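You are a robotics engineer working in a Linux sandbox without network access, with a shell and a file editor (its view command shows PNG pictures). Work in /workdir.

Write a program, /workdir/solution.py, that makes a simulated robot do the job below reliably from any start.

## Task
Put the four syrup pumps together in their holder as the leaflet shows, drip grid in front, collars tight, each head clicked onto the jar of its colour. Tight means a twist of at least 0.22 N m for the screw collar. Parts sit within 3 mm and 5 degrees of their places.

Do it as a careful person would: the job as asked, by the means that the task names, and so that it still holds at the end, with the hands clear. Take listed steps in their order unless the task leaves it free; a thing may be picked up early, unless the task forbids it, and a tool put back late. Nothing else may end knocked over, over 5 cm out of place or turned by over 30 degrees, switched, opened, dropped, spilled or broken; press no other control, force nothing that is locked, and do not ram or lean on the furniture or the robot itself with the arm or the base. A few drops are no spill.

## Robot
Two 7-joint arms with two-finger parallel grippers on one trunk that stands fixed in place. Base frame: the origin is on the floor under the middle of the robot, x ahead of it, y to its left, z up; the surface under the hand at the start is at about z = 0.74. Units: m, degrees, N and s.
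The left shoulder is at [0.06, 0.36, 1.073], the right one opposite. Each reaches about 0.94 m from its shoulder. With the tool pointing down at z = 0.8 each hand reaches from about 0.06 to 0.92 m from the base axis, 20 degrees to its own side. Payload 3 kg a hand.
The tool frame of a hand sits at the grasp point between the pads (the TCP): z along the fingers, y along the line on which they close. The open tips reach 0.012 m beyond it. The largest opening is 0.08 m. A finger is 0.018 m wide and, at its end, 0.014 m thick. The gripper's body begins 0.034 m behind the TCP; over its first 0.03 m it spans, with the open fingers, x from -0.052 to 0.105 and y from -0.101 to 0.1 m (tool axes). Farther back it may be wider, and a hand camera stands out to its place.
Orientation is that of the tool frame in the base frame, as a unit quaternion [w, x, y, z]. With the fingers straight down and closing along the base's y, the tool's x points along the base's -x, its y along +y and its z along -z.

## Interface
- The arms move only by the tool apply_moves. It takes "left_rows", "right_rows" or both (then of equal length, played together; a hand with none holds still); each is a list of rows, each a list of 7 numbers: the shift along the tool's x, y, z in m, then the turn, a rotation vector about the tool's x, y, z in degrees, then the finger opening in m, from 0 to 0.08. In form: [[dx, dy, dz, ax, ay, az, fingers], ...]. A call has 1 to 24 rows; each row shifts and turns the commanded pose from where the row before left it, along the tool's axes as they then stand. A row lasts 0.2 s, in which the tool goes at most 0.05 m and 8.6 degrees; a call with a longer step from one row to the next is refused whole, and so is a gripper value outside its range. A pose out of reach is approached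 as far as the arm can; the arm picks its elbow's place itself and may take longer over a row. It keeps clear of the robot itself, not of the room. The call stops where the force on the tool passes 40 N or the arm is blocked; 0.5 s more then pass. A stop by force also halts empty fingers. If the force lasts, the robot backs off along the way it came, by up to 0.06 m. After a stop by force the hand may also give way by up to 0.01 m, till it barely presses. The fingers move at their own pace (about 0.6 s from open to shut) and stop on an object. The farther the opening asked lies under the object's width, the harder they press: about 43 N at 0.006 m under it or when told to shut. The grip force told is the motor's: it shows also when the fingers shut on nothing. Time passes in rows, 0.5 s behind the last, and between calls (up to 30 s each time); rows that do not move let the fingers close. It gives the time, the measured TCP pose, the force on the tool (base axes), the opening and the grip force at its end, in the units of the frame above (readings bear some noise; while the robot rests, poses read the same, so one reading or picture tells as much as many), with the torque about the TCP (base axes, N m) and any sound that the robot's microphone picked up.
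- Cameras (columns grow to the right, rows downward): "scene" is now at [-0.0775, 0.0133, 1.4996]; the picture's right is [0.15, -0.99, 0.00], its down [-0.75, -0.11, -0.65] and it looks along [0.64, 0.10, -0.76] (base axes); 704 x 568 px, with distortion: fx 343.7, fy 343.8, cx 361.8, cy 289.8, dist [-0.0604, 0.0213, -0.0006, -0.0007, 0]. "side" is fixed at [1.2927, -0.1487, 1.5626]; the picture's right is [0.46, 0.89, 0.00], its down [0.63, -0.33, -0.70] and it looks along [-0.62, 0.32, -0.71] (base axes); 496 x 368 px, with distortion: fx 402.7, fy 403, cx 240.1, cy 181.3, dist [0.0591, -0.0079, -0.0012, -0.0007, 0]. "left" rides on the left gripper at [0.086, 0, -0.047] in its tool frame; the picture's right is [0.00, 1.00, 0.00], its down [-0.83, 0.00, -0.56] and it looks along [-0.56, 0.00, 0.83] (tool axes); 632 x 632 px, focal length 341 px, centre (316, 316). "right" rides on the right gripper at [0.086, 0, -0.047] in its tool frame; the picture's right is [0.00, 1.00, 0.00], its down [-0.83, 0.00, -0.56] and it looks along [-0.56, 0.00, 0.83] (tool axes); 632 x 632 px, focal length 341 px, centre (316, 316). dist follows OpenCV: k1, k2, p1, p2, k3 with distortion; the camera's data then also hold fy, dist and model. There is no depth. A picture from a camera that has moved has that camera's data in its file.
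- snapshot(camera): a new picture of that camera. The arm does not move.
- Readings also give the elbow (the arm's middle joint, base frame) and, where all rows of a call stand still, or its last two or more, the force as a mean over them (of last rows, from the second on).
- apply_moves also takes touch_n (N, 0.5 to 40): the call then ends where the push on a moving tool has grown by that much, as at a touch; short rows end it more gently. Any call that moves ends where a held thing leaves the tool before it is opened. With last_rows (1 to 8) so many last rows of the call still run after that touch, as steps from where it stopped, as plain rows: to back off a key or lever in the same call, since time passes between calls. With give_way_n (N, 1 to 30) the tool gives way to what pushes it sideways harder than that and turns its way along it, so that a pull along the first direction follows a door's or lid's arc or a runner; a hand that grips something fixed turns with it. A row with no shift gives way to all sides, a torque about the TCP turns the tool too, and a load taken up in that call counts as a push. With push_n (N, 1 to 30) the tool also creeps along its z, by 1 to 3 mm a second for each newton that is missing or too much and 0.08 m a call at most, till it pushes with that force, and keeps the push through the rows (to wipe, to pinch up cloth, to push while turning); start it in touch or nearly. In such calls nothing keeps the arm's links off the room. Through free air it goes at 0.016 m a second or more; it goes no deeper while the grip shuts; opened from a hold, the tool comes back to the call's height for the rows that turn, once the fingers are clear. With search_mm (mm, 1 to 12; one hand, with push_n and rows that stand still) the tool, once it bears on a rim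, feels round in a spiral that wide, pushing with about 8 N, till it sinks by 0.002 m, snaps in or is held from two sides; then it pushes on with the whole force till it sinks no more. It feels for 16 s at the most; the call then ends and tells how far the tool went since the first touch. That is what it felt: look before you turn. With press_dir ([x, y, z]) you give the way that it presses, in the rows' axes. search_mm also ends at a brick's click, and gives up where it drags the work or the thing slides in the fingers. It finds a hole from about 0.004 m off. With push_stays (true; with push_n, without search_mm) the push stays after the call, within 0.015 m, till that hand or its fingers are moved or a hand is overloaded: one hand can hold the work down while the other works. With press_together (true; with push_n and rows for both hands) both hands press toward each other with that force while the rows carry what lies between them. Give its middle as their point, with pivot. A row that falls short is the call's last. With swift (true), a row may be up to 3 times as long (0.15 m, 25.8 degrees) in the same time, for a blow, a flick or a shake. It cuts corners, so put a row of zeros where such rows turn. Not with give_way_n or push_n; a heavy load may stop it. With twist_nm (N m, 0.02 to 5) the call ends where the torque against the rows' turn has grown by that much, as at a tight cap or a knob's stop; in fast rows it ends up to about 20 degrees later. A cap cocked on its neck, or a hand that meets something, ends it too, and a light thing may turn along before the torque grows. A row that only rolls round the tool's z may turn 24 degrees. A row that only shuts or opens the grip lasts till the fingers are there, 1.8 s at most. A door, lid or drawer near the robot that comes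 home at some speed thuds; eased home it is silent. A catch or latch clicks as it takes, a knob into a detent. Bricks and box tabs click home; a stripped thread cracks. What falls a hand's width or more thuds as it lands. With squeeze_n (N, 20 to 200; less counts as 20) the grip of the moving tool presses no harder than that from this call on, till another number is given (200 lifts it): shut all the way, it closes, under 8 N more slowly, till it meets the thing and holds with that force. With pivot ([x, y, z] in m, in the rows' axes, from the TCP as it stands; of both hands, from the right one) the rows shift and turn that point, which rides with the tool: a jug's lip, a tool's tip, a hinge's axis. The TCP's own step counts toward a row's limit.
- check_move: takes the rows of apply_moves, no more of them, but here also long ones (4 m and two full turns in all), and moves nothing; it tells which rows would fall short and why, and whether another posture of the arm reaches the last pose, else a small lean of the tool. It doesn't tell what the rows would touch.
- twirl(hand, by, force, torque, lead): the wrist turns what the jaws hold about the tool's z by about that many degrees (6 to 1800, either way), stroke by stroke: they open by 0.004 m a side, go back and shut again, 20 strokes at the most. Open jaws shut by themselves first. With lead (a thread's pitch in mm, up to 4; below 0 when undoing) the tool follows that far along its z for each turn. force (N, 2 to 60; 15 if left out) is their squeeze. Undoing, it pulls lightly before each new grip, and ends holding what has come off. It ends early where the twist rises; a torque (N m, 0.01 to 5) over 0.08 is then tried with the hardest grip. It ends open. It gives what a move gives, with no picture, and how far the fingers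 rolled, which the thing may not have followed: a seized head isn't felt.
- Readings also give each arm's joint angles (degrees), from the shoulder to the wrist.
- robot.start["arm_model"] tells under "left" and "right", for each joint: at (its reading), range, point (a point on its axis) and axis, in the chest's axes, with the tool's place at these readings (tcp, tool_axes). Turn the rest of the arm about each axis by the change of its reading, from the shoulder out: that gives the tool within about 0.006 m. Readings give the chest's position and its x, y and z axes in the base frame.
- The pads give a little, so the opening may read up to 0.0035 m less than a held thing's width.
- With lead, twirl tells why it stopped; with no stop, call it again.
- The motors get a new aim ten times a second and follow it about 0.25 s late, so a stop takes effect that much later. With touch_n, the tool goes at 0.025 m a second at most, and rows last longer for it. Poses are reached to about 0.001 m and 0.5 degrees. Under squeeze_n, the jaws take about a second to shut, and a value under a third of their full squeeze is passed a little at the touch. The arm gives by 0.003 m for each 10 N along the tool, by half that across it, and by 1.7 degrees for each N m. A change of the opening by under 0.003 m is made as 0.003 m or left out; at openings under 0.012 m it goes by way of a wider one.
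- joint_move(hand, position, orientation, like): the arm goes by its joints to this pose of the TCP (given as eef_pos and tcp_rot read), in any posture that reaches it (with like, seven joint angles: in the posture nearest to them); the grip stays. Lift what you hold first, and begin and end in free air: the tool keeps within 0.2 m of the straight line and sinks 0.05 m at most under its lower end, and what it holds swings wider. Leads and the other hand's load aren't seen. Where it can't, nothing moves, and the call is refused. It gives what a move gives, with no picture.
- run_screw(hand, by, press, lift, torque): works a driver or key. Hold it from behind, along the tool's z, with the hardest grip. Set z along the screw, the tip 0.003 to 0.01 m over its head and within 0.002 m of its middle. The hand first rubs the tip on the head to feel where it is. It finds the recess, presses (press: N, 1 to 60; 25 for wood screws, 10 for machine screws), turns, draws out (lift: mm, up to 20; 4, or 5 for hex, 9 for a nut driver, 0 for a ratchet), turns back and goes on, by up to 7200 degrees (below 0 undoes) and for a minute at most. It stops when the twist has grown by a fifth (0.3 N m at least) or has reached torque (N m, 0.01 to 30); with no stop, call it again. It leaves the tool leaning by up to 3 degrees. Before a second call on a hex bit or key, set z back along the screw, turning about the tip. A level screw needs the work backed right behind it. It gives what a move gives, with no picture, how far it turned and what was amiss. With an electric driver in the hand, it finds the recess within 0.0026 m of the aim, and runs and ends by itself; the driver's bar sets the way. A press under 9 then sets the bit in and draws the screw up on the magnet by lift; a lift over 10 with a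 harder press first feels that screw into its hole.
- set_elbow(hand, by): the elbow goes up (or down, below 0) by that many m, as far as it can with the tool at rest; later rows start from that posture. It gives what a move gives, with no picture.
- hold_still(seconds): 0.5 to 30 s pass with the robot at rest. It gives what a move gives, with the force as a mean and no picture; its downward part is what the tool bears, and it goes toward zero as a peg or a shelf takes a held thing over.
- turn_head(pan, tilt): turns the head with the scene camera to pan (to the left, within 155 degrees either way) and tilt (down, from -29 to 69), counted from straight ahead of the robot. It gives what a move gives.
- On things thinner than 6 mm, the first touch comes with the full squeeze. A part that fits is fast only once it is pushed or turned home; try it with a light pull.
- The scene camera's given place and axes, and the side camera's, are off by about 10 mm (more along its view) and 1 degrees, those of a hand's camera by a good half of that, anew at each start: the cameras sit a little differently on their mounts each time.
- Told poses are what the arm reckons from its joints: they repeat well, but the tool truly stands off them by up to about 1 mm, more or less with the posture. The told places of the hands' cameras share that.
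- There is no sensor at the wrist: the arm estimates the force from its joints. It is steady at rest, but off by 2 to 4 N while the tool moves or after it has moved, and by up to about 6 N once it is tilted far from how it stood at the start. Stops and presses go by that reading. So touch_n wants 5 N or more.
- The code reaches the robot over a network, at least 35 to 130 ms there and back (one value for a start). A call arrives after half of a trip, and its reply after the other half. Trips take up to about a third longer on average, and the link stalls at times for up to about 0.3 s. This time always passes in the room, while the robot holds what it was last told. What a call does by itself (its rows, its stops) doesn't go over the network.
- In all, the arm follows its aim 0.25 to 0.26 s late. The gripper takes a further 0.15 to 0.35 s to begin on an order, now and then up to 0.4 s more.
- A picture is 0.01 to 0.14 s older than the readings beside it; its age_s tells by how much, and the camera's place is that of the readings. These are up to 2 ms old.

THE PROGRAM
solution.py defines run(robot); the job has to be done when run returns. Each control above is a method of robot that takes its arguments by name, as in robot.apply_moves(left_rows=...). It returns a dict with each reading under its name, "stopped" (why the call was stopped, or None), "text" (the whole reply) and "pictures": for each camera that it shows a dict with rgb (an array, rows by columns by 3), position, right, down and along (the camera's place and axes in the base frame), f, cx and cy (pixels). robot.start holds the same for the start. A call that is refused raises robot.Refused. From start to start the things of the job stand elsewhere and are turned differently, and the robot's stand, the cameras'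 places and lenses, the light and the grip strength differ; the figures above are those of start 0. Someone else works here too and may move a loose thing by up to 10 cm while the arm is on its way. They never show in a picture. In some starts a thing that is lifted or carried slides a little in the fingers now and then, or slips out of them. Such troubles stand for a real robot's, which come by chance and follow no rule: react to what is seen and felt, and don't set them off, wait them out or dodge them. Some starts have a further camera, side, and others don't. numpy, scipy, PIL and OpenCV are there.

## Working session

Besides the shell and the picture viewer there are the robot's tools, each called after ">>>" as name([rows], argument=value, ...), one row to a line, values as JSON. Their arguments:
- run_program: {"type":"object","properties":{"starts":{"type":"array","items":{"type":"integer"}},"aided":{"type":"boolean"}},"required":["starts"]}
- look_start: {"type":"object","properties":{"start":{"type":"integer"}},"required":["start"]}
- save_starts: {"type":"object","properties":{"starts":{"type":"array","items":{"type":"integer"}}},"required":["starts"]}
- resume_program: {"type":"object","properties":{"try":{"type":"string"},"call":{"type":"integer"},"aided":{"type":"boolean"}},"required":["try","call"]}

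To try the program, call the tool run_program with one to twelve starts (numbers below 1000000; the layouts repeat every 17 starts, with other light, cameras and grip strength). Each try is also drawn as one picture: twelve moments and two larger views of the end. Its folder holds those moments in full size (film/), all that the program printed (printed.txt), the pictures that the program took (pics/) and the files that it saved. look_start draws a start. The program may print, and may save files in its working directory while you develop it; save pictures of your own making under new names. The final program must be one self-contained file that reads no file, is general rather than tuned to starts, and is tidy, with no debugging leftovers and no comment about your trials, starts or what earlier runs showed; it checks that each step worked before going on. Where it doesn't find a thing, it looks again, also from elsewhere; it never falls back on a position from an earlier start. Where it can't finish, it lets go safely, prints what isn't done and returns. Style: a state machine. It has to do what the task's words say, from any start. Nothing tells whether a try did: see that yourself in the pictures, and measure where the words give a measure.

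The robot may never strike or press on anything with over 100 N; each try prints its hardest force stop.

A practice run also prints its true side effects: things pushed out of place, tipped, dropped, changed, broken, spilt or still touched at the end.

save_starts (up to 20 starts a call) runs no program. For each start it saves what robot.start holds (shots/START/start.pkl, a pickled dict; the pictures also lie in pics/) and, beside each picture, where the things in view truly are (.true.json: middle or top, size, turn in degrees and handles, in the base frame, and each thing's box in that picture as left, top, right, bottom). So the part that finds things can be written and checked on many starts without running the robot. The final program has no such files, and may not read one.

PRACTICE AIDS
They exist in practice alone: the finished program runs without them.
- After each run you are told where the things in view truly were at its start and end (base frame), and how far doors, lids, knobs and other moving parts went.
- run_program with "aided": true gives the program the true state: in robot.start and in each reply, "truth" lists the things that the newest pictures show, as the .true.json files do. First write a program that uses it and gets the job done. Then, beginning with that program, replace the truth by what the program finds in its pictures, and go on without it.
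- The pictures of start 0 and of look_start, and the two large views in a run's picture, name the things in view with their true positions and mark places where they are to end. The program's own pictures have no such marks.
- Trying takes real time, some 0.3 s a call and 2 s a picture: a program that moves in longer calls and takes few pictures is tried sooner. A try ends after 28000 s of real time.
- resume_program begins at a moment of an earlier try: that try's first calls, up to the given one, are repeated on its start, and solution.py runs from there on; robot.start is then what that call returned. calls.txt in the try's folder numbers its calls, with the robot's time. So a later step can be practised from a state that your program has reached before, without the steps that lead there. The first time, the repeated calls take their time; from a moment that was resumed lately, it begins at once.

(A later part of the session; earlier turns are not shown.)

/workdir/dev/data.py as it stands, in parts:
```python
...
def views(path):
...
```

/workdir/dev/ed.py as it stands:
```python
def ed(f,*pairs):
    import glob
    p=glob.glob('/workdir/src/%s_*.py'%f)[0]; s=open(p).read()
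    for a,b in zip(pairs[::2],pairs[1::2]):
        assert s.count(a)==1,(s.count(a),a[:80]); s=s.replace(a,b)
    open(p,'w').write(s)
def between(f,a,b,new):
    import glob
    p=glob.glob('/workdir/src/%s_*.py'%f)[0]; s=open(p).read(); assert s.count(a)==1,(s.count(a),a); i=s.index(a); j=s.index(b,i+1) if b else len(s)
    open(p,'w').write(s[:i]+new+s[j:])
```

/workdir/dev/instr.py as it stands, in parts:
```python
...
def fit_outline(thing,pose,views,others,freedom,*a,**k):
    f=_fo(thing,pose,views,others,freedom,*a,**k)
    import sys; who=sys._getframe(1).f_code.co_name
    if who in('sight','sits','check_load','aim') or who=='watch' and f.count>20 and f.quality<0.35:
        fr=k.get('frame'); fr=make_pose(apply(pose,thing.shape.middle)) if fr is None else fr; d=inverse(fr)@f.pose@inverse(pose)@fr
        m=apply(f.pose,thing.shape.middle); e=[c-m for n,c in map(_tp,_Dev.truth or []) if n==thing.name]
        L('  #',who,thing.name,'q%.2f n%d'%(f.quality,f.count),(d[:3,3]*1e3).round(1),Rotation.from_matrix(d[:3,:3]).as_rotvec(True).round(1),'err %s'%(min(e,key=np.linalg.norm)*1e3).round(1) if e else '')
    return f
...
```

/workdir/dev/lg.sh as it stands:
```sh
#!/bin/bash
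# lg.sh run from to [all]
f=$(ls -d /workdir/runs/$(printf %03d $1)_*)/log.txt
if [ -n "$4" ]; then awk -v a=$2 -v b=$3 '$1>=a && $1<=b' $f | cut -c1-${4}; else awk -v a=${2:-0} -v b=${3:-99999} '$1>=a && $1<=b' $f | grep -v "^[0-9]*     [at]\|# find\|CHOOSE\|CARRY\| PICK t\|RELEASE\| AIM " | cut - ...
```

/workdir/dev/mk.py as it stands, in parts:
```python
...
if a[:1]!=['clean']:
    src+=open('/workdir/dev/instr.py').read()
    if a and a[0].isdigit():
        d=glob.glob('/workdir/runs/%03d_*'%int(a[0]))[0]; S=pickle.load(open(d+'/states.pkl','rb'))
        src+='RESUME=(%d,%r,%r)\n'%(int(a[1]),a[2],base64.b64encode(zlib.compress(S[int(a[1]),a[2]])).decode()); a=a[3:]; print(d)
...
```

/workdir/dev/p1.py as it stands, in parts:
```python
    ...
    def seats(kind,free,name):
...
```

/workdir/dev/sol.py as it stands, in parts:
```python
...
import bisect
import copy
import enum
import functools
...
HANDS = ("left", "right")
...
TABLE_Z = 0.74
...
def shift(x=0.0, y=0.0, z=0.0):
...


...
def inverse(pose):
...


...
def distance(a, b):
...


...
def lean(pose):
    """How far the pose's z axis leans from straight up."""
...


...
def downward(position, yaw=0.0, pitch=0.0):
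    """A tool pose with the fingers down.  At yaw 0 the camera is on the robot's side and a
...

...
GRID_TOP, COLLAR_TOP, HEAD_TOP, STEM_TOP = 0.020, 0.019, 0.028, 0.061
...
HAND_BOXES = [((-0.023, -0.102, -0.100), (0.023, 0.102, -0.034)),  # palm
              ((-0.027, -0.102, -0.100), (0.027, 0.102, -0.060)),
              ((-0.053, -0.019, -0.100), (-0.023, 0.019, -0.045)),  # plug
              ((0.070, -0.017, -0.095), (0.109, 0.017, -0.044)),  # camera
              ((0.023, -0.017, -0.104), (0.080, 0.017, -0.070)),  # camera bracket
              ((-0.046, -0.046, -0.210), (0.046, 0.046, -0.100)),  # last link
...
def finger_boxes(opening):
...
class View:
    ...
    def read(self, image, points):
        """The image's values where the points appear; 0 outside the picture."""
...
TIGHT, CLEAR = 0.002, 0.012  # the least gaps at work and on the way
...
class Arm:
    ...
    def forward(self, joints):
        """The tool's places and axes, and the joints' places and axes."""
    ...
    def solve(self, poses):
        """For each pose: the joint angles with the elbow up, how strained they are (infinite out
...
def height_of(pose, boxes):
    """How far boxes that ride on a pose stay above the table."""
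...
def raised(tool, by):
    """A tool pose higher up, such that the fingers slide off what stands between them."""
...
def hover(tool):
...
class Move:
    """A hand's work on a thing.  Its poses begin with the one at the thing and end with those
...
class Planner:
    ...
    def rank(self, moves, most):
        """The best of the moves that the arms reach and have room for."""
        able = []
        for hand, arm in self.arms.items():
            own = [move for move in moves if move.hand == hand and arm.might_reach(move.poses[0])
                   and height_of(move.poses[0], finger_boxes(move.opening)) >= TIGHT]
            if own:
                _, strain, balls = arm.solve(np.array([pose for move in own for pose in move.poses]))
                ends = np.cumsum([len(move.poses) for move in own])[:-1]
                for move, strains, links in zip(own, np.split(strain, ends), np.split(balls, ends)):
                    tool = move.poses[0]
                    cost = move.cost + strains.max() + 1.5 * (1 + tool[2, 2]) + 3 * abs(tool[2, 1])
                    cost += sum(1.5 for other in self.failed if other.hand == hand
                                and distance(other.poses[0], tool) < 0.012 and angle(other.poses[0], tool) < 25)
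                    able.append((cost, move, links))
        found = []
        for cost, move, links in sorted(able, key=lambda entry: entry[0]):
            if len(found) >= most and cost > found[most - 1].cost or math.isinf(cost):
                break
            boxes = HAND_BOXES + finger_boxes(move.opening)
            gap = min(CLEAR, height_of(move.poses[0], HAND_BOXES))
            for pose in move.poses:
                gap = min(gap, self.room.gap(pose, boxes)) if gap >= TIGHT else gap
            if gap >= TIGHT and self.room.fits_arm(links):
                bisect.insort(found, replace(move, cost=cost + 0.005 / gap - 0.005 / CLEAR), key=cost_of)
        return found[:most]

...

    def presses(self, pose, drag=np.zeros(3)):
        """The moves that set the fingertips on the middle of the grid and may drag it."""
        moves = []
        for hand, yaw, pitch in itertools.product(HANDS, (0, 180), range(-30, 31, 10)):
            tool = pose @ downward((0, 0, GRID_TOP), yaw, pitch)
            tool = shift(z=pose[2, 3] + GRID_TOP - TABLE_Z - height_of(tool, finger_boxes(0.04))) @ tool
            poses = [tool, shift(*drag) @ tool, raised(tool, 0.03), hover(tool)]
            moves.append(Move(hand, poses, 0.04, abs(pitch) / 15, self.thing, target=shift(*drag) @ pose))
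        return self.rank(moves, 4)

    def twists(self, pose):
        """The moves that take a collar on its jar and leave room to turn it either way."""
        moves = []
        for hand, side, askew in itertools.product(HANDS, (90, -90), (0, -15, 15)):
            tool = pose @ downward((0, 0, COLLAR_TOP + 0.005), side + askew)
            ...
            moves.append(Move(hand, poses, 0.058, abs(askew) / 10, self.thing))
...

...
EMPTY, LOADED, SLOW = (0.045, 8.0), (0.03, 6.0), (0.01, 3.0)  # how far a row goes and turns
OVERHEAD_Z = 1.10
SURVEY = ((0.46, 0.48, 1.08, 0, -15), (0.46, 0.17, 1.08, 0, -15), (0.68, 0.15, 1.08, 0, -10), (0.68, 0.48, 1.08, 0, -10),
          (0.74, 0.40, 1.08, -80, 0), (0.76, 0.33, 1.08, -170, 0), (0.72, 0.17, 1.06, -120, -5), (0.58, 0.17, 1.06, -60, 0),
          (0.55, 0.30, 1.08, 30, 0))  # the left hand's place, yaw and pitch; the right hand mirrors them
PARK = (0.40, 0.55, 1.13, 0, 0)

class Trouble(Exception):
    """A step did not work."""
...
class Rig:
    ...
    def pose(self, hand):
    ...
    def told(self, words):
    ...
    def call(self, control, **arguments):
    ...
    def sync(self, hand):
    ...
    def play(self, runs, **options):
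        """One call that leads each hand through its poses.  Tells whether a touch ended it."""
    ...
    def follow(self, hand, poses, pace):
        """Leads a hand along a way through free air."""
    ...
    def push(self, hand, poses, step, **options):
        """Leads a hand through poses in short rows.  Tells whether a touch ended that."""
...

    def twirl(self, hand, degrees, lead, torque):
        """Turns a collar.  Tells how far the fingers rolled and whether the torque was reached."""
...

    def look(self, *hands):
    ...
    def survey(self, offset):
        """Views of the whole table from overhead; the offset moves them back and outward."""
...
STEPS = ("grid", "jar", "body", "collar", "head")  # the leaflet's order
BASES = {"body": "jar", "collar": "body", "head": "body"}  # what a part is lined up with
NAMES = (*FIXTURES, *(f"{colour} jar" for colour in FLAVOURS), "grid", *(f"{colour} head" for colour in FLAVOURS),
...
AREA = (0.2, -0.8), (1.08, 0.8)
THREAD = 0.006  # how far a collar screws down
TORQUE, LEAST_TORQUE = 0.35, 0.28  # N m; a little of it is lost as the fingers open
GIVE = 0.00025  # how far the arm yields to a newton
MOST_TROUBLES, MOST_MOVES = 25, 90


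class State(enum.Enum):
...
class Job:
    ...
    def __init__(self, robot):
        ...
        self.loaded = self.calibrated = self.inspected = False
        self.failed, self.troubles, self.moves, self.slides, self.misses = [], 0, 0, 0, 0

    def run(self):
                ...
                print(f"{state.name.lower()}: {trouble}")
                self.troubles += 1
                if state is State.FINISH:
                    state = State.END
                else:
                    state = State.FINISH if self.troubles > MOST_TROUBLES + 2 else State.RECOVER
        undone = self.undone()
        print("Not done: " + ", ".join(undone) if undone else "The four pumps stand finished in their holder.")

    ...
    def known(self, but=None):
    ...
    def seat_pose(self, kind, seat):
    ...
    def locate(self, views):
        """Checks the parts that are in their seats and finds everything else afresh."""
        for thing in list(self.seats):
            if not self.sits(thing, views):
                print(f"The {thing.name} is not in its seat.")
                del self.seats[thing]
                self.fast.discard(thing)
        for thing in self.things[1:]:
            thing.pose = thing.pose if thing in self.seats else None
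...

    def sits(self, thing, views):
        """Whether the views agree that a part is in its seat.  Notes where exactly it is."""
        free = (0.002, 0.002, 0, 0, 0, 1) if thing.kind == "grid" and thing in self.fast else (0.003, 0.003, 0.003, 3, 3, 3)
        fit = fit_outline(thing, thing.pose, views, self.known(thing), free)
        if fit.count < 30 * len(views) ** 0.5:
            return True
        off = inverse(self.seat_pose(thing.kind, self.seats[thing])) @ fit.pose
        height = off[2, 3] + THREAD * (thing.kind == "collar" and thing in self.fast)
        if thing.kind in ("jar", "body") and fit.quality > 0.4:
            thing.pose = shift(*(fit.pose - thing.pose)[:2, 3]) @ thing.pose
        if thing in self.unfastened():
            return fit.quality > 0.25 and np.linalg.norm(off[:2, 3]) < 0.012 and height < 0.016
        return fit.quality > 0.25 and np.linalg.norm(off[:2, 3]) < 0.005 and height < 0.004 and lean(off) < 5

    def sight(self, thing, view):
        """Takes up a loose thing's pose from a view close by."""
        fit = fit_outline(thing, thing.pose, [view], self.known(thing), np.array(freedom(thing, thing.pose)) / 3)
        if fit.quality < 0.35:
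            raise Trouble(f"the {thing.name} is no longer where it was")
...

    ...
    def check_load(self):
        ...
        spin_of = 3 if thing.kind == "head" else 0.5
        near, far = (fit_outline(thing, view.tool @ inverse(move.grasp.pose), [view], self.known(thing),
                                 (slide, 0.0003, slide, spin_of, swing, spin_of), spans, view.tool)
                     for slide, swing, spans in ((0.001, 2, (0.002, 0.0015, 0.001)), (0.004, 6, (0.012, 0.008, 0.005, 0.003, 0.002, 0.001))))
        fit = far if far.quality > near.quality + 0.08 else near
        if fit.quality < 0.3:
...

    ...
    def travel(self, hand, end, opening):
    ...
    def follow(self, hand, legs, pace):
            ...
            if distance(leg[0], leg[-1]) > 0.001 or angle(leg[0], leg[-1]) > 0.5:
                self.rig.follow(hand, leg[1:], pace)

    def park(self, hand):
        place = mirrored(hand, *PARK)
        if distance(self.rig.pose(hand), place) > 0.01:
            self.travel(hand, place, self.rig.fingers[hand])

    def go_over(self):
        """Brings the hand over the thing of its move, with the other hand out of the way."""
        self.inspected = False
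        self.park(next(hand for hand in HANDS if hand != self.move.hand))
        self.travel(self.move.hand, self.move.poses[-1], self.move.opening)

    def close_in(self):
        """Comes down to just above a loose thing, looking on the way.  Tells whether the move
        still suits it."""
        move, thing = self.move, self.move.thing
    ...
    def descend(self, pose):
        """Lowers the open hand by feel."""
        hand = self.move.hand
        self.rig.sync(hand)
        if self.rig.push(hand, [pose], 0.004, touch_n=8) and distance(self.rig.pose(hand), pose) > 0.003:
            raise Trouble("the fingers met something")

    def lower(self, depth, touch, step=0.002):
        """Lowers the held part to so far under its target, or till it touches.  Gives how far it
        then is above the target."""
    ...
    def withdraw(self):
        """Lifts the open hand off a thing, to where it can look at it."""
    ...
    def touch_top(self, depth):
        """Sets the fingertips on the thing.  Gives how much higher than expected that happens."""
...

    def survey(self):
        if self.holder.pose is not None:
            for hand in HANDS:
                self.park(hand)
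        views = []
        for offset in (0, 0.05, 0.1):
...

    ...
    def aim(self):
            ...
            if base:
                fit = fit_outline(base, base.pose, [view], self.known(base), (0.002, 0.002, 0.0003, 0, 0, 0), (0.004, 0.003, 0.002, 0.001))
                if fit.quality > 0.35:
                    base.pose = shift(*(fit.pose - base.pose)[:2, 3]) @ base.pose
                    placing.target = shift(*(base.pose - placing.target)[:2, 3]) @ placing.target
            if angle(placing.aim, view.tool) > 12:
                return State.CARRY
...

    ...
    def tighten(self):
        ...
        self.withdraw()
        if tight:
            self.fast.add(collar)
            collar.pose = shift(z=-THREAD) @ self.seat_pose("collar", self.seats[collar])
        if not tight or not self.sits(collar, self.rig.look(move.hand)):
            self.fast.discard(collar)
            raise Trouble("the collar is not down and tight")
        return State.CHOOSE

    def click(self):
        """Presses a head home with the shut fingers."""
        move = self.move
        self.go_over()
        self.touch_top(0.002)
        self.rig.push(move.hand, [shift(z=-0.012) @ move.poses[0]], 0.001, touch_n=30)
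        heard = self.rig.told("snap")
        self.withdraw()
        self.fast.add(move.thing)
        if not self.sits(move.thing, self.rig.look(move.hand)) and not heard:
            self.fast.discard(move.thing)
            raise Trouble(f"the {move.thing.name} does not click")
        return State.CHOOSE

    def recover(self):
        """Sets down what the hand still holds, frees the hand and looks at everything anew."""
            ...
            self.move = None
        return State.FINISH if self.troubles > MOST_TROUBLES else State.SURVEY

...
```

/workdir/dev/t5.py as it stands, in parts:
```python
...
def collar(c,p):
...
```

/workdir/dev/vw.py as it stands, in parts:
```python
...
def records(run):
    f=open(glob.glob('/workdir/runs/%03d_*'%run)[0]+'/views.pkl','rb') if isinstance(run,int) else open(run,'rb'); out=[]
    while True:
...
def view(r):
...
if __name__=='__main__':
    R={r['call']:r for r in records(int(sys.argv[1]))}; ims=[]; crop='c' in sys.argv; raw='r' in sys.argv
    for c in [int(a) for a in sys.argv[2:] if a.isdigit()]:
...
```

View /tmp/a.png

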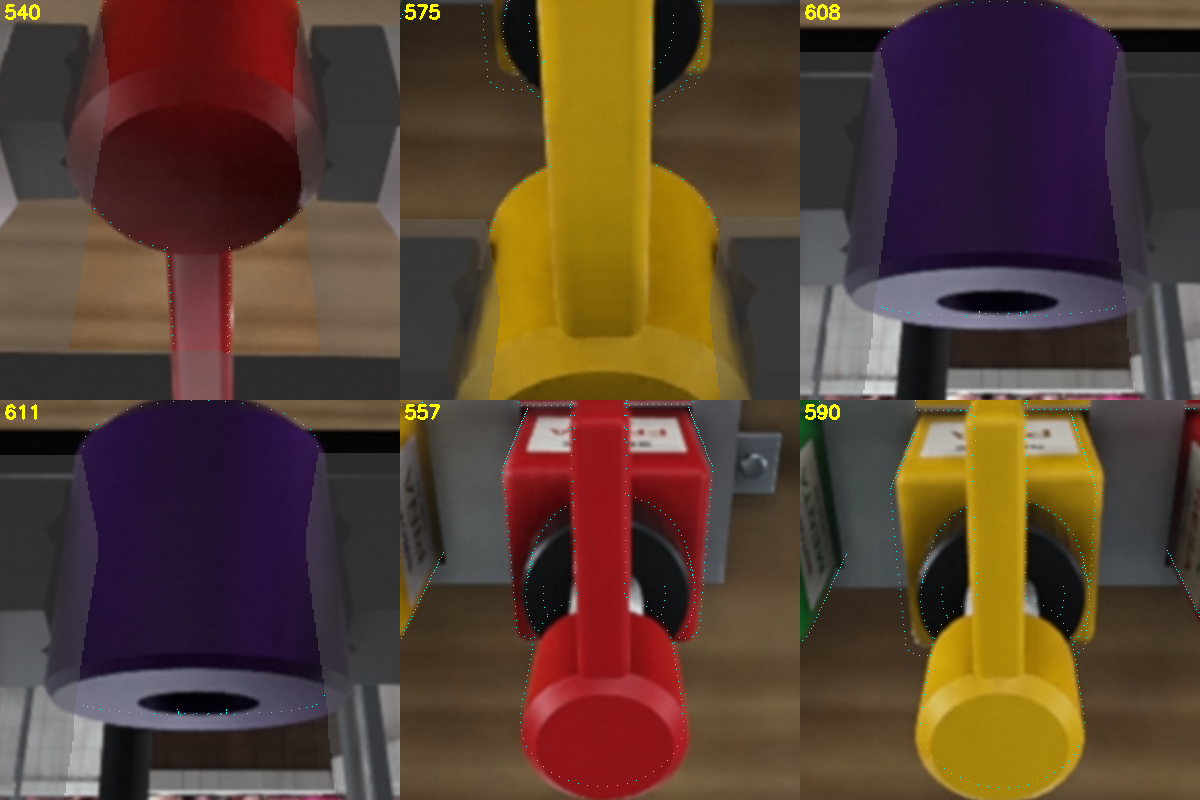

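```bash
cd /workdir/dev; grep "find purple head" ../runs/025*/log.txt | head -3; python - <<'EOF'
from ed import *
between('e','    def presses(self','    def twists(self','''    def presses(self, pose, drag=np.zeros(3)):
        """The moves that set the fingertips on top of the grid or a head, and may drag it."""
        moves, (top, opening) = [], (GRID_TOP, 0.04) if self.thing.kind == "grid" else (HEAD_TOP, 0.0)
        for hand, yaw, pitch in itertools.product(HANDS, (0, 180), range(-30, 31, 10)):
            tool = pose @ downward((0, 0, top), yaw, pitch) @ shift(z=-0.012) @ shift(0.009 * np.sign(pitch))
            tool = shift(z=pose[2, 3] + top - TABLE_Z - height_of(tool, finger_boxes(opening))) @ tool
            poses = [tool, shift(*drag) @ tool, raised(tool, 0.03), hover(tool)]
            moves.append(Move(hand, poses, opening, abs(pitch) / 15, self.thing))
        return self.rank(moves, 1)

''')
ed('e','''and height_of(move.poses[0], finger_boxes(move.opening)) >= TIGHT]''','''and height_of(move.poses[0], HAND_BOXES + finger_boxes(move.opening)) >= TIGHT]''')
ed('f','''PARK = (0.40, 0.55, 1.13, 0, 0)''','''PARK = (0.58, 0.56, 1.13, 0, 0)''','''    def twirl(self''','''    def press(self, hand, force):
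        """Presses straight down, then takes the load off the arm."""
        down = (-self.pose(hand)[2, :3]).tolist()
        self.call("apply_moves", **{f"{hand}_rows": [[0] * 6 + [float(self.fingers[hand])]] * 6}, push_n=force, press_dir=down)
        clicked = self.told("snap")
        self.sync(hand)
        self.play({hand: [shift(z=GIVE * max(0, self.readings[f"{hand}_force"][2])) @ self.commanded[hand]] * 2})
        self.sync(hand)
        return clicked

    def joints(self, hand):
        return np.radians(self.readings[f"{hand}_joint angles"])

    def raise_elbow(self, hand, by):
        self.call("set_elbow", hand=hand, by=float(by))
        self.sync(hand)

    def take_posture(self, hand, joints):
        """Brings an arm into another posture for the same pose of its hand."""
        with contextlib.suppress(Trouble):
            self.call("joint_move", hand=hand, position=self.readings[f"{hand}_eef_pos"],
                      orientation=self.readings[f"{hand}_tcp_rot"], like=np.degrees(joints).tolist())
        self.sync(hand)

    def twirl(self''','''OVERHEAD_Z = 1.10
''','''GIVE = 0.00025  # how far the arm yields to a newton
OVERHEAD_Z = 1.10
''','''        """Presses straight down, then takes the load off the arm."""''','''        """Presses straight down, then takes the load off the arm.  Tells whether something clicked."""''')
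ed('a','import copy\n','import contextlib\nimport copy\n')
ed('g','''GIVE = 0.00025  # how far the arm yields to a newton
MOST_TROUBLES, MOST_MOVES = 25, 90''','''MOST_SURVEYS, MOST_MOVES = 12, 70''',
'''"head": "body"}''','''"head": "collar"}''',
'''        self.failed, self.troubles, self.moves, self.slides, self.misses = [], 0, 0, 0, 0''','''        self.failed, self.surveys, self.moves, self.slides, self.misses = [], 0, 0, 0, 0''',
'''                self.troubles += 1
                if state is State.FINISH:
                    state = State.END
                else:
                    state = State.FINISH if self.troubles > MOST_TROUBLES + 2 else State.RECOVER
''','''                state = {State.RECOVER: State.SURVEY, State.FINISH: State.END}.get(state, State.RECOVER)
''','''        return State.FINISH if self.troubles > MOST_TROUBLES else State.SURVEY''','''        return State.SURVEY''',
'''    def survey(self):
''','''    def survey(self):
        self.surveys += 1
        if self.surveys > MOST_SURVEYS:
            return State.FINISH
''','''        for thing in list(self.seats):
            if not self.sits(thing, views):
                print(f"The {thing.name} is not in its seat.")
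                del self.seats[thing]
                self.fast.discard(thing)
''','''        for thing in {seat: thing for thing, seat in self.seats.items()}.values():
            if not self.sits(thing, views):
                print(f"The {thing.name} is not in its seat.")
                del self.seats[thing]
                self.fast.discard(thing)
''','''        """Checks the parts that are in their seats and finds everything else afresh."""''','''        """Checks the last part of each seat and finds all loose things afresh."""''',
'''        if distance(self.rig.pose(hand), place) > 0.01:
            self.travel(hand, place, self.rig.fingers[hand])
''','''        if distance(self.rig.pose(hand), place) > 0.01:
            self.travel(hand, place, self.rig.fingers[hand])
            if self.drift(hand) > 20:
                self.rig.take_posture(hand, self.posture(hand))

    def posture(self, hand):
        return self.arms[hand].solve(self.rig.pose(hand)[None])[0][0]

    def drift(self, hand):
        """How far an arm's shoulder has wandered from the posture that the planner reckons with."""
        return math.degrees(abs(self.posture(hand) - self.rig.joints(hand))[:3].max())
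''','''                self.rig.follow(hand, leg[1:], pace)
''','''                self.rig.follow(hand, leg[1:], pace)
                planned, actual = self.arms[hand].forward(np.array([self.posture(hand), self.rig.joints(hand)]))[2][:, 3, 2]
                if planned - actual > 0.012 and leg is not legs[0]:
                    self.rig.raise_elbow(hand, planned - actual)
''','''        self.travel(self.move.hand, self.move.poses[-1], self.move.opening)
''','''        if self.drift(self.move.hand) > 50:
            self.park(self.move.hand)
        self.travel(self.move.hand, self.move.poses[-1], self.move.opening)
''','''        near, far = (fit_outline(thing, view.tool @ inverse(move.grasp.pose), [view], self.known(thing),
                                 (slide, 0.0003, slide, spin_of, swing, spin_of), spans, view.tool)
                     for slide, swing, spans in ((0.001, 2, (0.002, 0.0015, 0.001)), (0.004, 6, (0.012, 0.008, 0.005, 0.003, 0.002, 0.001))))
''','''        near, far = [fit_outline(thing, view.tool @ inverse(move.grasp.pose), [view], self.known(thing),
                                 (slide, 0.0003, slide, spin_of, swing, spin_of), spans, view.tool)
                     for slide, swing, spans in ((0.001, 2, FINE_SPANS), (0.004, 6, (0.012, 0.008, 0.005, *FINE_SPANS)))]
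''','''THREAD = 0.006''','''FINE_SPANS = (0.003, 0.002, 0.001)
THREAD = 0.006''',
'''                if fit.quality > 0.35:
                    base.pose = shift(*(fit.pose - base.pose)[:2, 3]) @ base.pose
                    placing.target = shift(*(base.pose - placing.target)[:2, 3]) @ placing.target
''','''                if fit.quality > 0.45 and fit.count > 25:
                    placing.target = shift(*(fit.pose - placing.target)[:2, 3]) @ placing.target
''','''(0.002, 0.002, 0.0003, 0, 0, 0), (0.004, 0.003, 0.002, 0.001))''','''(0.0015, 0.0015, 0, 0, 0, 0), FINE_SPANS)''',
'''        hand = self.move.hand
        self.lower(0.008, 30, 0.001)
        if self.rig.told("snap"):
            self.fast.add(self.move.thing)
        self.rig.push(hand, [shift(z=GIVE * max(0, self.rig.readings[f"{hand}_force"][2])) @ self.rig.commanded[hand]], 0.002)
        return True
''','''        """Presses harder and harder, till the head clicks or slides in the fingers."""
        hand, home = self.move.hand, (self.placing.target @ self.move.grasp.pose)[2, 3]
        for force in (20, 30):
            if self.rig.press(hand, force):
                self.fast.add(self.move.thing)
            if self.move.thing in self.fast or self.rig.pose(hand)[2, 3] < home - 0.001:
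                break
        return True
''')
between('g','    def sits(self','    def sight(self','''    def sits(self, thing, views):
        """Whether the views agree that a part is at its seat.  Notes where exactly it is, and
        that it is not fast if it stands too high."""
        free = (0.002, 0.002, 0, 0, 0, 1) if thing.kind == "grid" and thing in self.fast else (0.003, 0.003, 0.003, 3, 3, 3)
        fit = fit_outline(thing, thing.pose, views, self.known(thing), free, (0.008, 0.005, *FINE_SPANS))
        off = inverse(self.seat_pose(thing.kind, self.seats[thing])) @ fit.pose
        if fit.count < 25:
            return True
        if fit.quality < 0.3 or np.linalg.norm(off[:2, 3]) > (0.012 if thing.kind == "grid" else 0.005):
            return False
        thing.pose = shift(*(fit.pose - thing.pose)[:2, 3]) @ thing.pose
        if thing.kind in ("jar", "body"):
            return off[2, 3] < 0.005 and lean(off) < 7
        if off[2, 3] + THREAD * (thing.kind == "collar") > 0.0025:
            self.fast.discard(thing)
        return True

''')
between('g','''        if tight:
            self.fast.add(collar)''','    def recover(self','''        if tight:
            self.fast.add(collar)
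            collar.pose = shift(z=-THREAD) @ self.seat_pose("collar", self.seats[collar])
        if not self.sits(collar, self.rig.look(move.hand)) or collar not in self.fast:
            raise Trouble("the collar is not down and tight")
        return State.CHOOSE

    def click(self):
        """Presses a head home with the shut fingers."""
        move, head = self.move, self.move.thing
        self.go_over()
        self.touch_top(0.002)
        self.rig.press(move.hand, 30)
        self.withdraw()
        self.fast.add(head)
        if not self.sits(head, self.rig.look(move.hand)) or head not in self.fast:
            raise Trouble(f"the {head.name} does not click")
        return State.CHOOSE

''')
s=open('instr.py').read()
s=s.replace("who=sys._getframe(1).f_code.co_name","who=sys._getframe(1).f_code.co_name; who='check_load' if who.startswith('<') and sys._getframe(2).f_code.co_name=='check_load' else who")
open('instr.py','w').write(s)
EOF
grep -n "GIVE" ../src/*; python mk.py 25 467 choose "j0=Job.choose
def _h(j): j.surveys=0
HOOK=_h"
```

```text
521   # find purple head [(0.65, 0.858, 0.338, 0.74, 0)]
700   # find purple head [(0.64, 0.475, -0.207, 0.74, 0)]
737   # find purple head [(0.63, 0.475, -0.207, 0.74, 0)]
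../src/f_rig.py:7:GIVE = 0.00025  # how far the arm yields to a newton
../src/f_rig.py:106:        self.play({hand: [shift(z=GIVE * max(0, self.readings[f"{hand}_force"][2])) @ self.commanded[hand]] * 2})
/workdir/runs/025_start7
```

```bash
cd /workdir/dev; python mk.py
```

```text
(no output)
```

>>> run_program(starts=[0,2,5], aided=true)

```text
start 0: the program ran to its end; ended at 848 s after 504 calls; force stops 0; side effects: none; picture: runs/026_start0/film.png
truly, at the start (base frame, m): drip grid middle [0.845, 0.101, 0.75], turned -90.0 degrees; strawberry syrup jar middle [0.873, 0.318, 0.792], turned -109.0 degrees; pump body middle [0.839, -0.002, 0.771], turned -76.0 degrees; pineapple syrup jar middle [0.786, 0.358, 0.792], turned -68.0 degrees; pump body middle [0.689, 0.235, 0.759], turned 174.0 degrees; mint syrup jar middle [0.898, 0.531, 0.792], turned -57.0 degrees; pump body middle [0.468, -0.155, 0.752], turned 83.0 degrees; grape syrup jar middle [0.794, 0.478, 0.792], turned -76.0 degrees; pump body middle [0.697, 0.017, 0.757], turned -3.0 degrees; screw collar middle [0.583, -0.035, 0.749], turned 47.0 degrees; red pump head middle [0.634, 0.42, 0.754], turned -85.0 degrees; screw collar middle [0.613, -0.13, 0.749], turned -1.0 degrees; yellow pump head middle [0.778, 0.586, 0.754], turned -100.0 degrees; screw collar middle [0.597, -0.285, 0.749], turned -79.0 degrees; green pump head middle [0.655, 0.338, 0.754], turned -86.0 degrees; screw collar middle [0.677, -0.25, 0.749], turned -80.0 degrees
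truly, at the end (base frame, m): drip grid middle [0.683, 0.1, 0.754], turned -90.0 degrees; strawberry syrup jar middle [0.756, 0.235, 0.796], turned 180.0 degrees; pump body middle [0.547, 0.137, 0.752], turned -131.0 degrees; pineapple syrup jar middle [0.756, 0.146, 0.796], turned -90.0 degrees; pump body middle [0.757, 0.236, 0.825], turned -176.0 degrees; mint syrup jar middle [0.755, 0.054, 0.796], turned -90.0 degrees; pump body middle [0.468, -0.155, 0.752], turned 83.0 degrees; grape syrup jar middle [0.756, -0.035, 0.796], turned -90.0 degrees; pump body middle [0.756, 0.146, 0.825], turned -42.0 degrees; screw collar middle [0.583, -0.035, 0.749], turned 47.0 degrees; red pump head middle [0.634, 0.42, 0.754], turned -85.0 degrees; screw collar middle [0.613, -0.13, 0.749], turned -1.0 degrees; yellow pump head middle [0.778, 0.586, 0.754], turned -100.0 degrees; screw collar middle [0.597, -0.285, 0.749], turned -79.0 degrees; green pump head middle [0.655, 0.338, 0.754], turned -86.0 degrees; screw collar middle [0.677, -0.25, 0.749], turned -80.0 degrees
pick: a body nearby has moved
pick: a collar nearby has moved
pick: the green jar is no longer where it was
pick: the body is no longer where it was
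dev stop
Not done: body not fitted, body not fitted, collar not fitted, collar not fitted, collar not fitted, collar not fitted, red head not fitted, yellow head not fitted, green head not fitted, purple head not fitted
calls 504 t 848 real 811 cpu 135

start 2: the program ran to its end; ended at 1565 s after 762 calls; force stops 0; side effects: none; picture: runs/026_start2/film.png
truly, at the start (base frame, m): drip grid middle [0.749, 0.044, 0.75], turned -94.0 degrees; strawberry syrup jar middle [0.755, 0.301, 0.792], turned -104.0 degrees; pump body middle [0.512, -0.024, 0.752], turned 154.0 degrees; pineapple syrup jar middle [0.667, 0.31, 0.792], turned -103.0 degrees; pump body middle [0.571, -0.025, 0.758], turned 159.0 degrees; mint syrup jar middle [0.865, 0.365, 0.792], turned -68.0 degrees; pump body middle [0.397, -0.193, 0.752], turned 111.0 degrees; grape syrup jar middle [0.687, 0.426, 0.792], turned -86.0 degrees; pump body middle [0.484, -0.456, 0.752], turned 141.0 degrees; screw collar middle [0.55, -0.181, 0.749], turned 172.0 degrees; red pump head middle [0.471, 0.307, 0.754], turned -112.0 degrees; screw collar middle [0.484, -0.281, 0.749], turned -60.0 degrees; yellow pump head middle [0.553, 0.529, 0.754], turned -130.0 degrees; screw collar middle [0.569, -0.311, 0.749], turned -122.0 degrees; green pump head middle [0.47, 0.231, 0.754], turned -103.0 degrees; screw collar middle [0.656, -0.414, 0.749], turned -33.0 degrees
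truly, at the end (base frame, m): drip grid middle [0.584, 0.049, 0.754], turned -90.0 degrees; strawberry syrup jar middle [0.655, 0.185, 0.796], turned -89.0 degrees; pump body middle [0.656, -0.085, 0.825], turned -128.0 degrees; pineapple syrup jar middle [0.656, 0.095, 0.796], turned -90.0 degrees; pump body middle [0.656, 0.094, 0.825], turned 107.0 degrees; mint syrup jar middle [0.656, 0.006, 0.796], turned -90.0 degrees; pump body middle [0.655, 0.184, 0.825], turned -45.0 degrees; grape syrup jar middle [0.655, -0.085, 0.796], turned -90.0 degrees; pump body middle [0.656, 0.006, 0.825], turned -156.0 degrees; screw collar middle [0.655, -0.085, 0.844], turned 165.0 degrees; red pump head middle [0.633, 0.184, 0.894], turned -90.0 degrees; screw collar middle [0.656, 0.006, 0.844], turned -70.0 degrees; yellow pump head middle [0.634, 0.094, 0.894], turned -90.0 degrees; screw collar middle [0.655, 0.185, 0.844], turned -159.0 degrees; green pump head middle [0.633, 0.006, 0.894], turned -91.0 degrees; screw collar middle [0.656, 0.095, 0.844], turned -41.0 degrees
aim: a collar nearby has moved
release: the right hand fell short
release: the left hand fell short
dev stop
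The four pumps stand finished in their holder.
calls 762 t 1565 real 1484 cpu 98

start 5: the program ran to its end; ended at 874 s after 538 calls; force stops 0; side effects: none; picture: runs/026_start5/film.png
truly, at the start (base frame, m): drip grid middle [0.753, 0.16, 0.75], turned -98.0 degrees; strawberry syrup jar middle [0.772, 0.44, 0.792], turned -67.0 degrees; pump body middle [0.713, -0.056, 0.752], turned -97.0 degrees; pineapple syrup jar middle [0.662, 0.412, 0.792], turned 3.0 degrees; pump body middle [0.867, -0.169, 0.752], turned -80.0 degrees; mint syrup jar middle [0.797, 0.545, 0.792], turned -97.0 degrees; pump body middle [0.598, 0.011, 0.758], turned -4.0 degrees; grape syrup jar middle [0.665, 0.496, 0.792], turned 94.0 degrees; pump body middle [0.757, -0.295, 0.752], turned 134.0 degrees; screw collar middle [0.582, -0.078, 0.749], turned -173.0 degrees; red pump head middle [0.477, 0.395, 0.754], turned -93.0 degrees; screw collar middle [0.454, -0.122, 0.749], turned -98.0 degrees; yellow pump head middle [0.532, 0.59, 0.754], turned 66.0 degrees; screw collar middle [0.517, -0.228, 0.749], turned -117.0 degrees; green pump head middle [0.495, 0.331, 0.754], turned -102.0 degrees; screw collar middle [0.649, -0.308, 0.749], turned -92.0 degrees
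truly, at the end (base frame, m): drip grid middle [0.584, 0.149, 0.754], turned -90.0 degrees; strawberry syrup jar middle [0.654, 0.284, 0.796], turned -90.0 degrees; pump body middle [0.713, -0.056, 0.753], turned -97.0 degrees; pineapple syrup jar middle [0.656, 0.195, 0.796], turned 0.0 degrees; pump body middle [0.655, 0.195, 0.825], turned 109.0 degrees; mint syrup jar middle [0.655, 0.106, 0.796], turned -90.0 degrees; pump body middle [0.654, 0.285, 0.825], turned 63.0 degrees; grape syrup jar middle [0.656, 0.016, 0.796], turned 90.0 degrees; pump body middle [0.657, 0.015, 0.825], turned -123.0 degrees; screw collar middle [0.582, -0.078, 0.749], turned -173.0 degrees; red pump head middle [0.477, 0.395, 0.754], turned -93.0 degrees; screw collar middle [0.454, -0.122, 0.749], turned -98.0 degrees; yellow pump head middle [0.532, 0.59, 0.754], turned 66.0 degrees; screw collar middle [0.517, -0.228, 0.749], turned -117.0 degrees; green pump head middle [0.495, 0.331, 0.754], turned -102.0 degrees; screw collar middle [0.649, -0.308, 0.749], turned -92.0 degrees
carry: the body cannot be brought there as it is held
pick: the fingers do not hold the body
pick: the body is no longer where it was
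pick: the body is no longer where it was
dev stop
Not done: body not fitted, collar not fitted, collar not fitted, collar not fitted, collar not fitted, red head not fitted, yellow head not fitted, green head not fitted, purple head not fitted
calls 538 t 874 real 838 cpu 109
```

```bash
cd /workdir/dev; sed -i 's|^f=.*|f=$(ls -d /workdir/runs/$(printf %03d ${1%%.*})_start$( [[ $1 == *.* ]] \&\& echo ${1##*.} \|\| echo "*"))/log.txt|' lg.sh
python - <<'EOF'
s=open('vw.py').read()
s=s.replace("f=open(glob.glob('/workdir/runs/%03d_*'%run)[0]+'/views.pkl','rb') if isinstance(run,int) else open(run,'rb'); out=[]","r,_,st=str(run).partition('.'); f=open(glob.glob('/workdir/runs/%03d_start%s'%(int(r),st or '*'))[0]+'/views.pkl','rb'); out=[]").replace("records(int(sys.argv[1]))","records(sys.argv[1])")
open('vw.py','w').write(s)
s=open('mk.py').read()
s=s.replace("if a and a[0].isdigit():","if a and a[0][0].isdigit():").replace("d=glob.glob('/workdir/runs/%03d_*'%int(a[0]))[0]","r,_,st=a[0].partition('.'); d=glob.glob('/workdir/runs/%03d_start%s'%(int(r),st or '*'))[0]")
open('mk.py','w').write(s)
EOF
for s in 0 2 5; do echo "== $s"; grep -B4 TROUBLE ../runs/026_start$s/log.txt | cut -c1-140; done
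```

```text
== 0
64     joint r 0  [0.5838, -0.5603, 1.1281] [0.4, 0.7, -1.5] 0.0317 [19, 0, -40, 110, 0, 70, -22]
65     apply l 12  [0.6858, 0.2125, 0.8887] [-1.0, 0.5, -0.5] 0.0166 [5, 30, 8, 106, -2, 46, 4]
67   # sight body q0.92 n207 [-0.5  0.6 -0.3] [ 0.2 -0.1 -0.2] err [-0.7 -0.3  0.3]
67   # watch body q0.10 n84 [ 0. -0.  0.] [0. 0. 0.] err [ 0.1  0.5 -0.9]
67 !!! TROUBLE a body nearby has moved
--
138   # sight body q0.96 n206 [-0.9  0.2 -0.4] [-0.4 -0.  -0.1] err [-0.4 -0.2  0.1]
139     apply r 19 T8 [0.6905, -0.0008, 0.8133] [0.1, 0.4, -0.6] 0.0165 [36, 47, -6, 90, -17, 36, 48]
141   # sight body q0.87 n204 [ 0.1 -0.1 -0.6] [0.3 0.1 0.2] err [-0.5 -0.1  0.7]
141   # watch collar q0.05 n40 [0. 0. 0.] [0. 0. 0.] err [-1.4  0.5 -0.5]
141 !!! TROUBLE a collar nearby has moved
--
336   plan PICK left green jar [0.899 0.532 0.822] lean20 c1.0 [ 0.  0. 82.]  green c1.7 cpu1
336 PICK t588 left green jar
337     apply l 17  [0.8982, 0.5322, 0.8923] [-0.2, -0.8, 0.1] 0.0699 [-3, 66, -16, 47, 7, 50, 23]
339   # sight green jar q0.03 n171 [ 0.2 -0.2  0. ] [0.  0.  0.1] err [-66.6   3.7   0. ]
339 !!! TROUBLE the green jar is no longer where it was
--
459   # watch collar q0.20 n30 [0. 0. 0.] [0. 0. 0.] err [-0.8 -0.4 -0.5]
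460     apply r 24 T8 [0.5269, -0.1611, 0.7943] [0.7, -0.9, -0.3] 0.0259 [4, 31, 16, 119, 2, 51, -156]
461     apply r 1 T8 [0.5268, -0.1612, 0.7899] [0.5, -0.4, -0.7] 0.0259 [4, 32, 16, 119, 1, 51, -156]
463   # sight body q0.25 n55 [-0.2  0.  -0.7] [ 0.1 -0.1 -0.3] err [-1.1 -0.1 -0.2]
463 !!! TROUBLE the body is no longer where it was
== 2
239     apply r 2  [0.6537, -0.0845, 0.9919] [1.9, -0.9, -2.0] 0.0119 [2, 48, 21, 64, 18, 101, -130]
241   # check_load body q0.93 n172 [ 0.2 -0.4  0. ] [-0.3 -0.1  0. ] err [ 0.5 -0.5 -0.1]
241   # check_load body q0.91 n164 [ 1.2 -1.1  1. ] [-0.2  0.1 -0. ] err [-0.5  0.1 -1. ]
241   # watch collar q0.05 n37 [0. 0. 0.] [0. 0. 0.] err [-0.  -0.4 -0.5]
241 !!! TROUBLE a collar nearby has moved
--
560     apply r 2  [0.6553, 0.0057, 0.8973] [-2.1, -1.5, 16.1] 0.032 [11, 40, 25, 91, -20, 52, -137]
560 RELEASE t1291 right green head
561     apply r 1  [0.6551, 0.0057, 0.8972] [1.7, -0.2, 0.7] 0.0419 [11, 40, 25, 91, -20, 52, -137]
562     apply r 9  [0.6549, 0.0049, 0.9586] [1.8, -0.5, -0.7] 0.0419 [10, 35, 27, 89, -17, 59, -138]
562 !!! TROUBLE the right hand fell short
--
627     apply l 2  [0.6571, 0.0947, 0.8973] [2.2, -0.7, 16.4] 0.032 [1, 32, 25, 104, -18, 46, 35]
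627 RELEASE t1386 left yellow head
628     apply l 1  [0.657, 0.0947, 0.8973] [2.8, -1.5, 1.1] 0.0419 [1, 32, 25, 104, -18, 46, 35]
629     apply l 9  [0.6564, 0.0961, 0.9591] [0.3, -1.8, -1.7] 0.0419 [0, 26, 27, 103, -15, 53, 33]
629 !!! TROUBLE the left hand fell short
== 5
49     apply r 5  [0.8599, -0.1701, 0.7845] [-2.6, 1.3, -0.8] 0.0209 [2, 76, 26, 45, -31, 55, -168]
51   # check_load body q0.97 n91 [-0.2 -0.   0.1] [-0.1  0.3 -0.1] err [-0.4 -0.5  0.3]
51   # check_load body q0.97 n90 [-0.2 -0.1  0.1] [-0.1  0.5 -0.1] err [-0.4 -0.5  0.3]
51 CARRY t84 right body
51 !!! TROUBLE the body cannot be brought there as it is held
--
397     apply l 10 T8 [0.323, 0.7531, 0.8684] [-0.9, -0.4, -0.1] 0.0257 [-47, 37, -25, 106, 42, 99, -167]
399   # sight body q0.38 n110 [ 0.7  0.5 -1.4] [-1.9  0.4  1. ] err [ 317.9 -425.8  -52.1]
400     apply l 9 T8 [0.3227, 0.7522, 0.836] [-0.3, 0.6, 0.7] 0.0257 [-48, 42, -25, 105, 44, 99, -168]
401     apply l 1  [0.3227, 0.7523, 0.836] [-0.3, 0.7, 0.5] 0.0 [-47, 42, -25, 105, 44, 99, -168]
401 !!! TROUBLE the fingers do not hold the body
--
447     apply l 3  [0.3182, 0.7609, 0.8903] [0.0, -0.7, 1.5] 0.0252 [-48, 33, -26, 108, 42, 98, -163]
449   # sight body q0.52 n159 [0.7 0.1 0.8] [-1.   0.6  1. ] err [ 321.1 -436.9  -33.5]
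450     apply l 11 T8 [0.3172, 0.7618, 0.8472] [0.7, -1.5, -0.2] 0.0252 [-49, 39, -24, 106, 43, 96, -164]
452   # sight body q0.34 n101 [ 4.4  0.3 -2.3] [-0.4  0.8  1. ] err [ 316.7 -437.2  -31.2]
452 !!! TROUBLE the body is no longer where it was
--
494     apply l 16  [0.3147, 0.7729, 0.916] [-0.6, -0.4, 2.0] 0.0252 [-28, 35, -48, 109, 47, 100, -166]
495     set_e l 0  [0.3145, 0.7727, 0.9158] [-0.1, -0.7, 1.7] 0.0252 [-52, 26, -20, 110, 36, 92, -158]
496     apply l 3  [0.316, 0.7731, 0.8903] [0.5, -1.1, 0.0] 0.0252 [-53, 29, -19, 110, 37, 90, -160]
498   # sight body q0.23 n186 [1.2 0.8 1.9] [-0.5 -0.2  0.1] err [ 323.3 -452.1  -21. ]
498 !!! TROUBLE the body is no longer where it was
```

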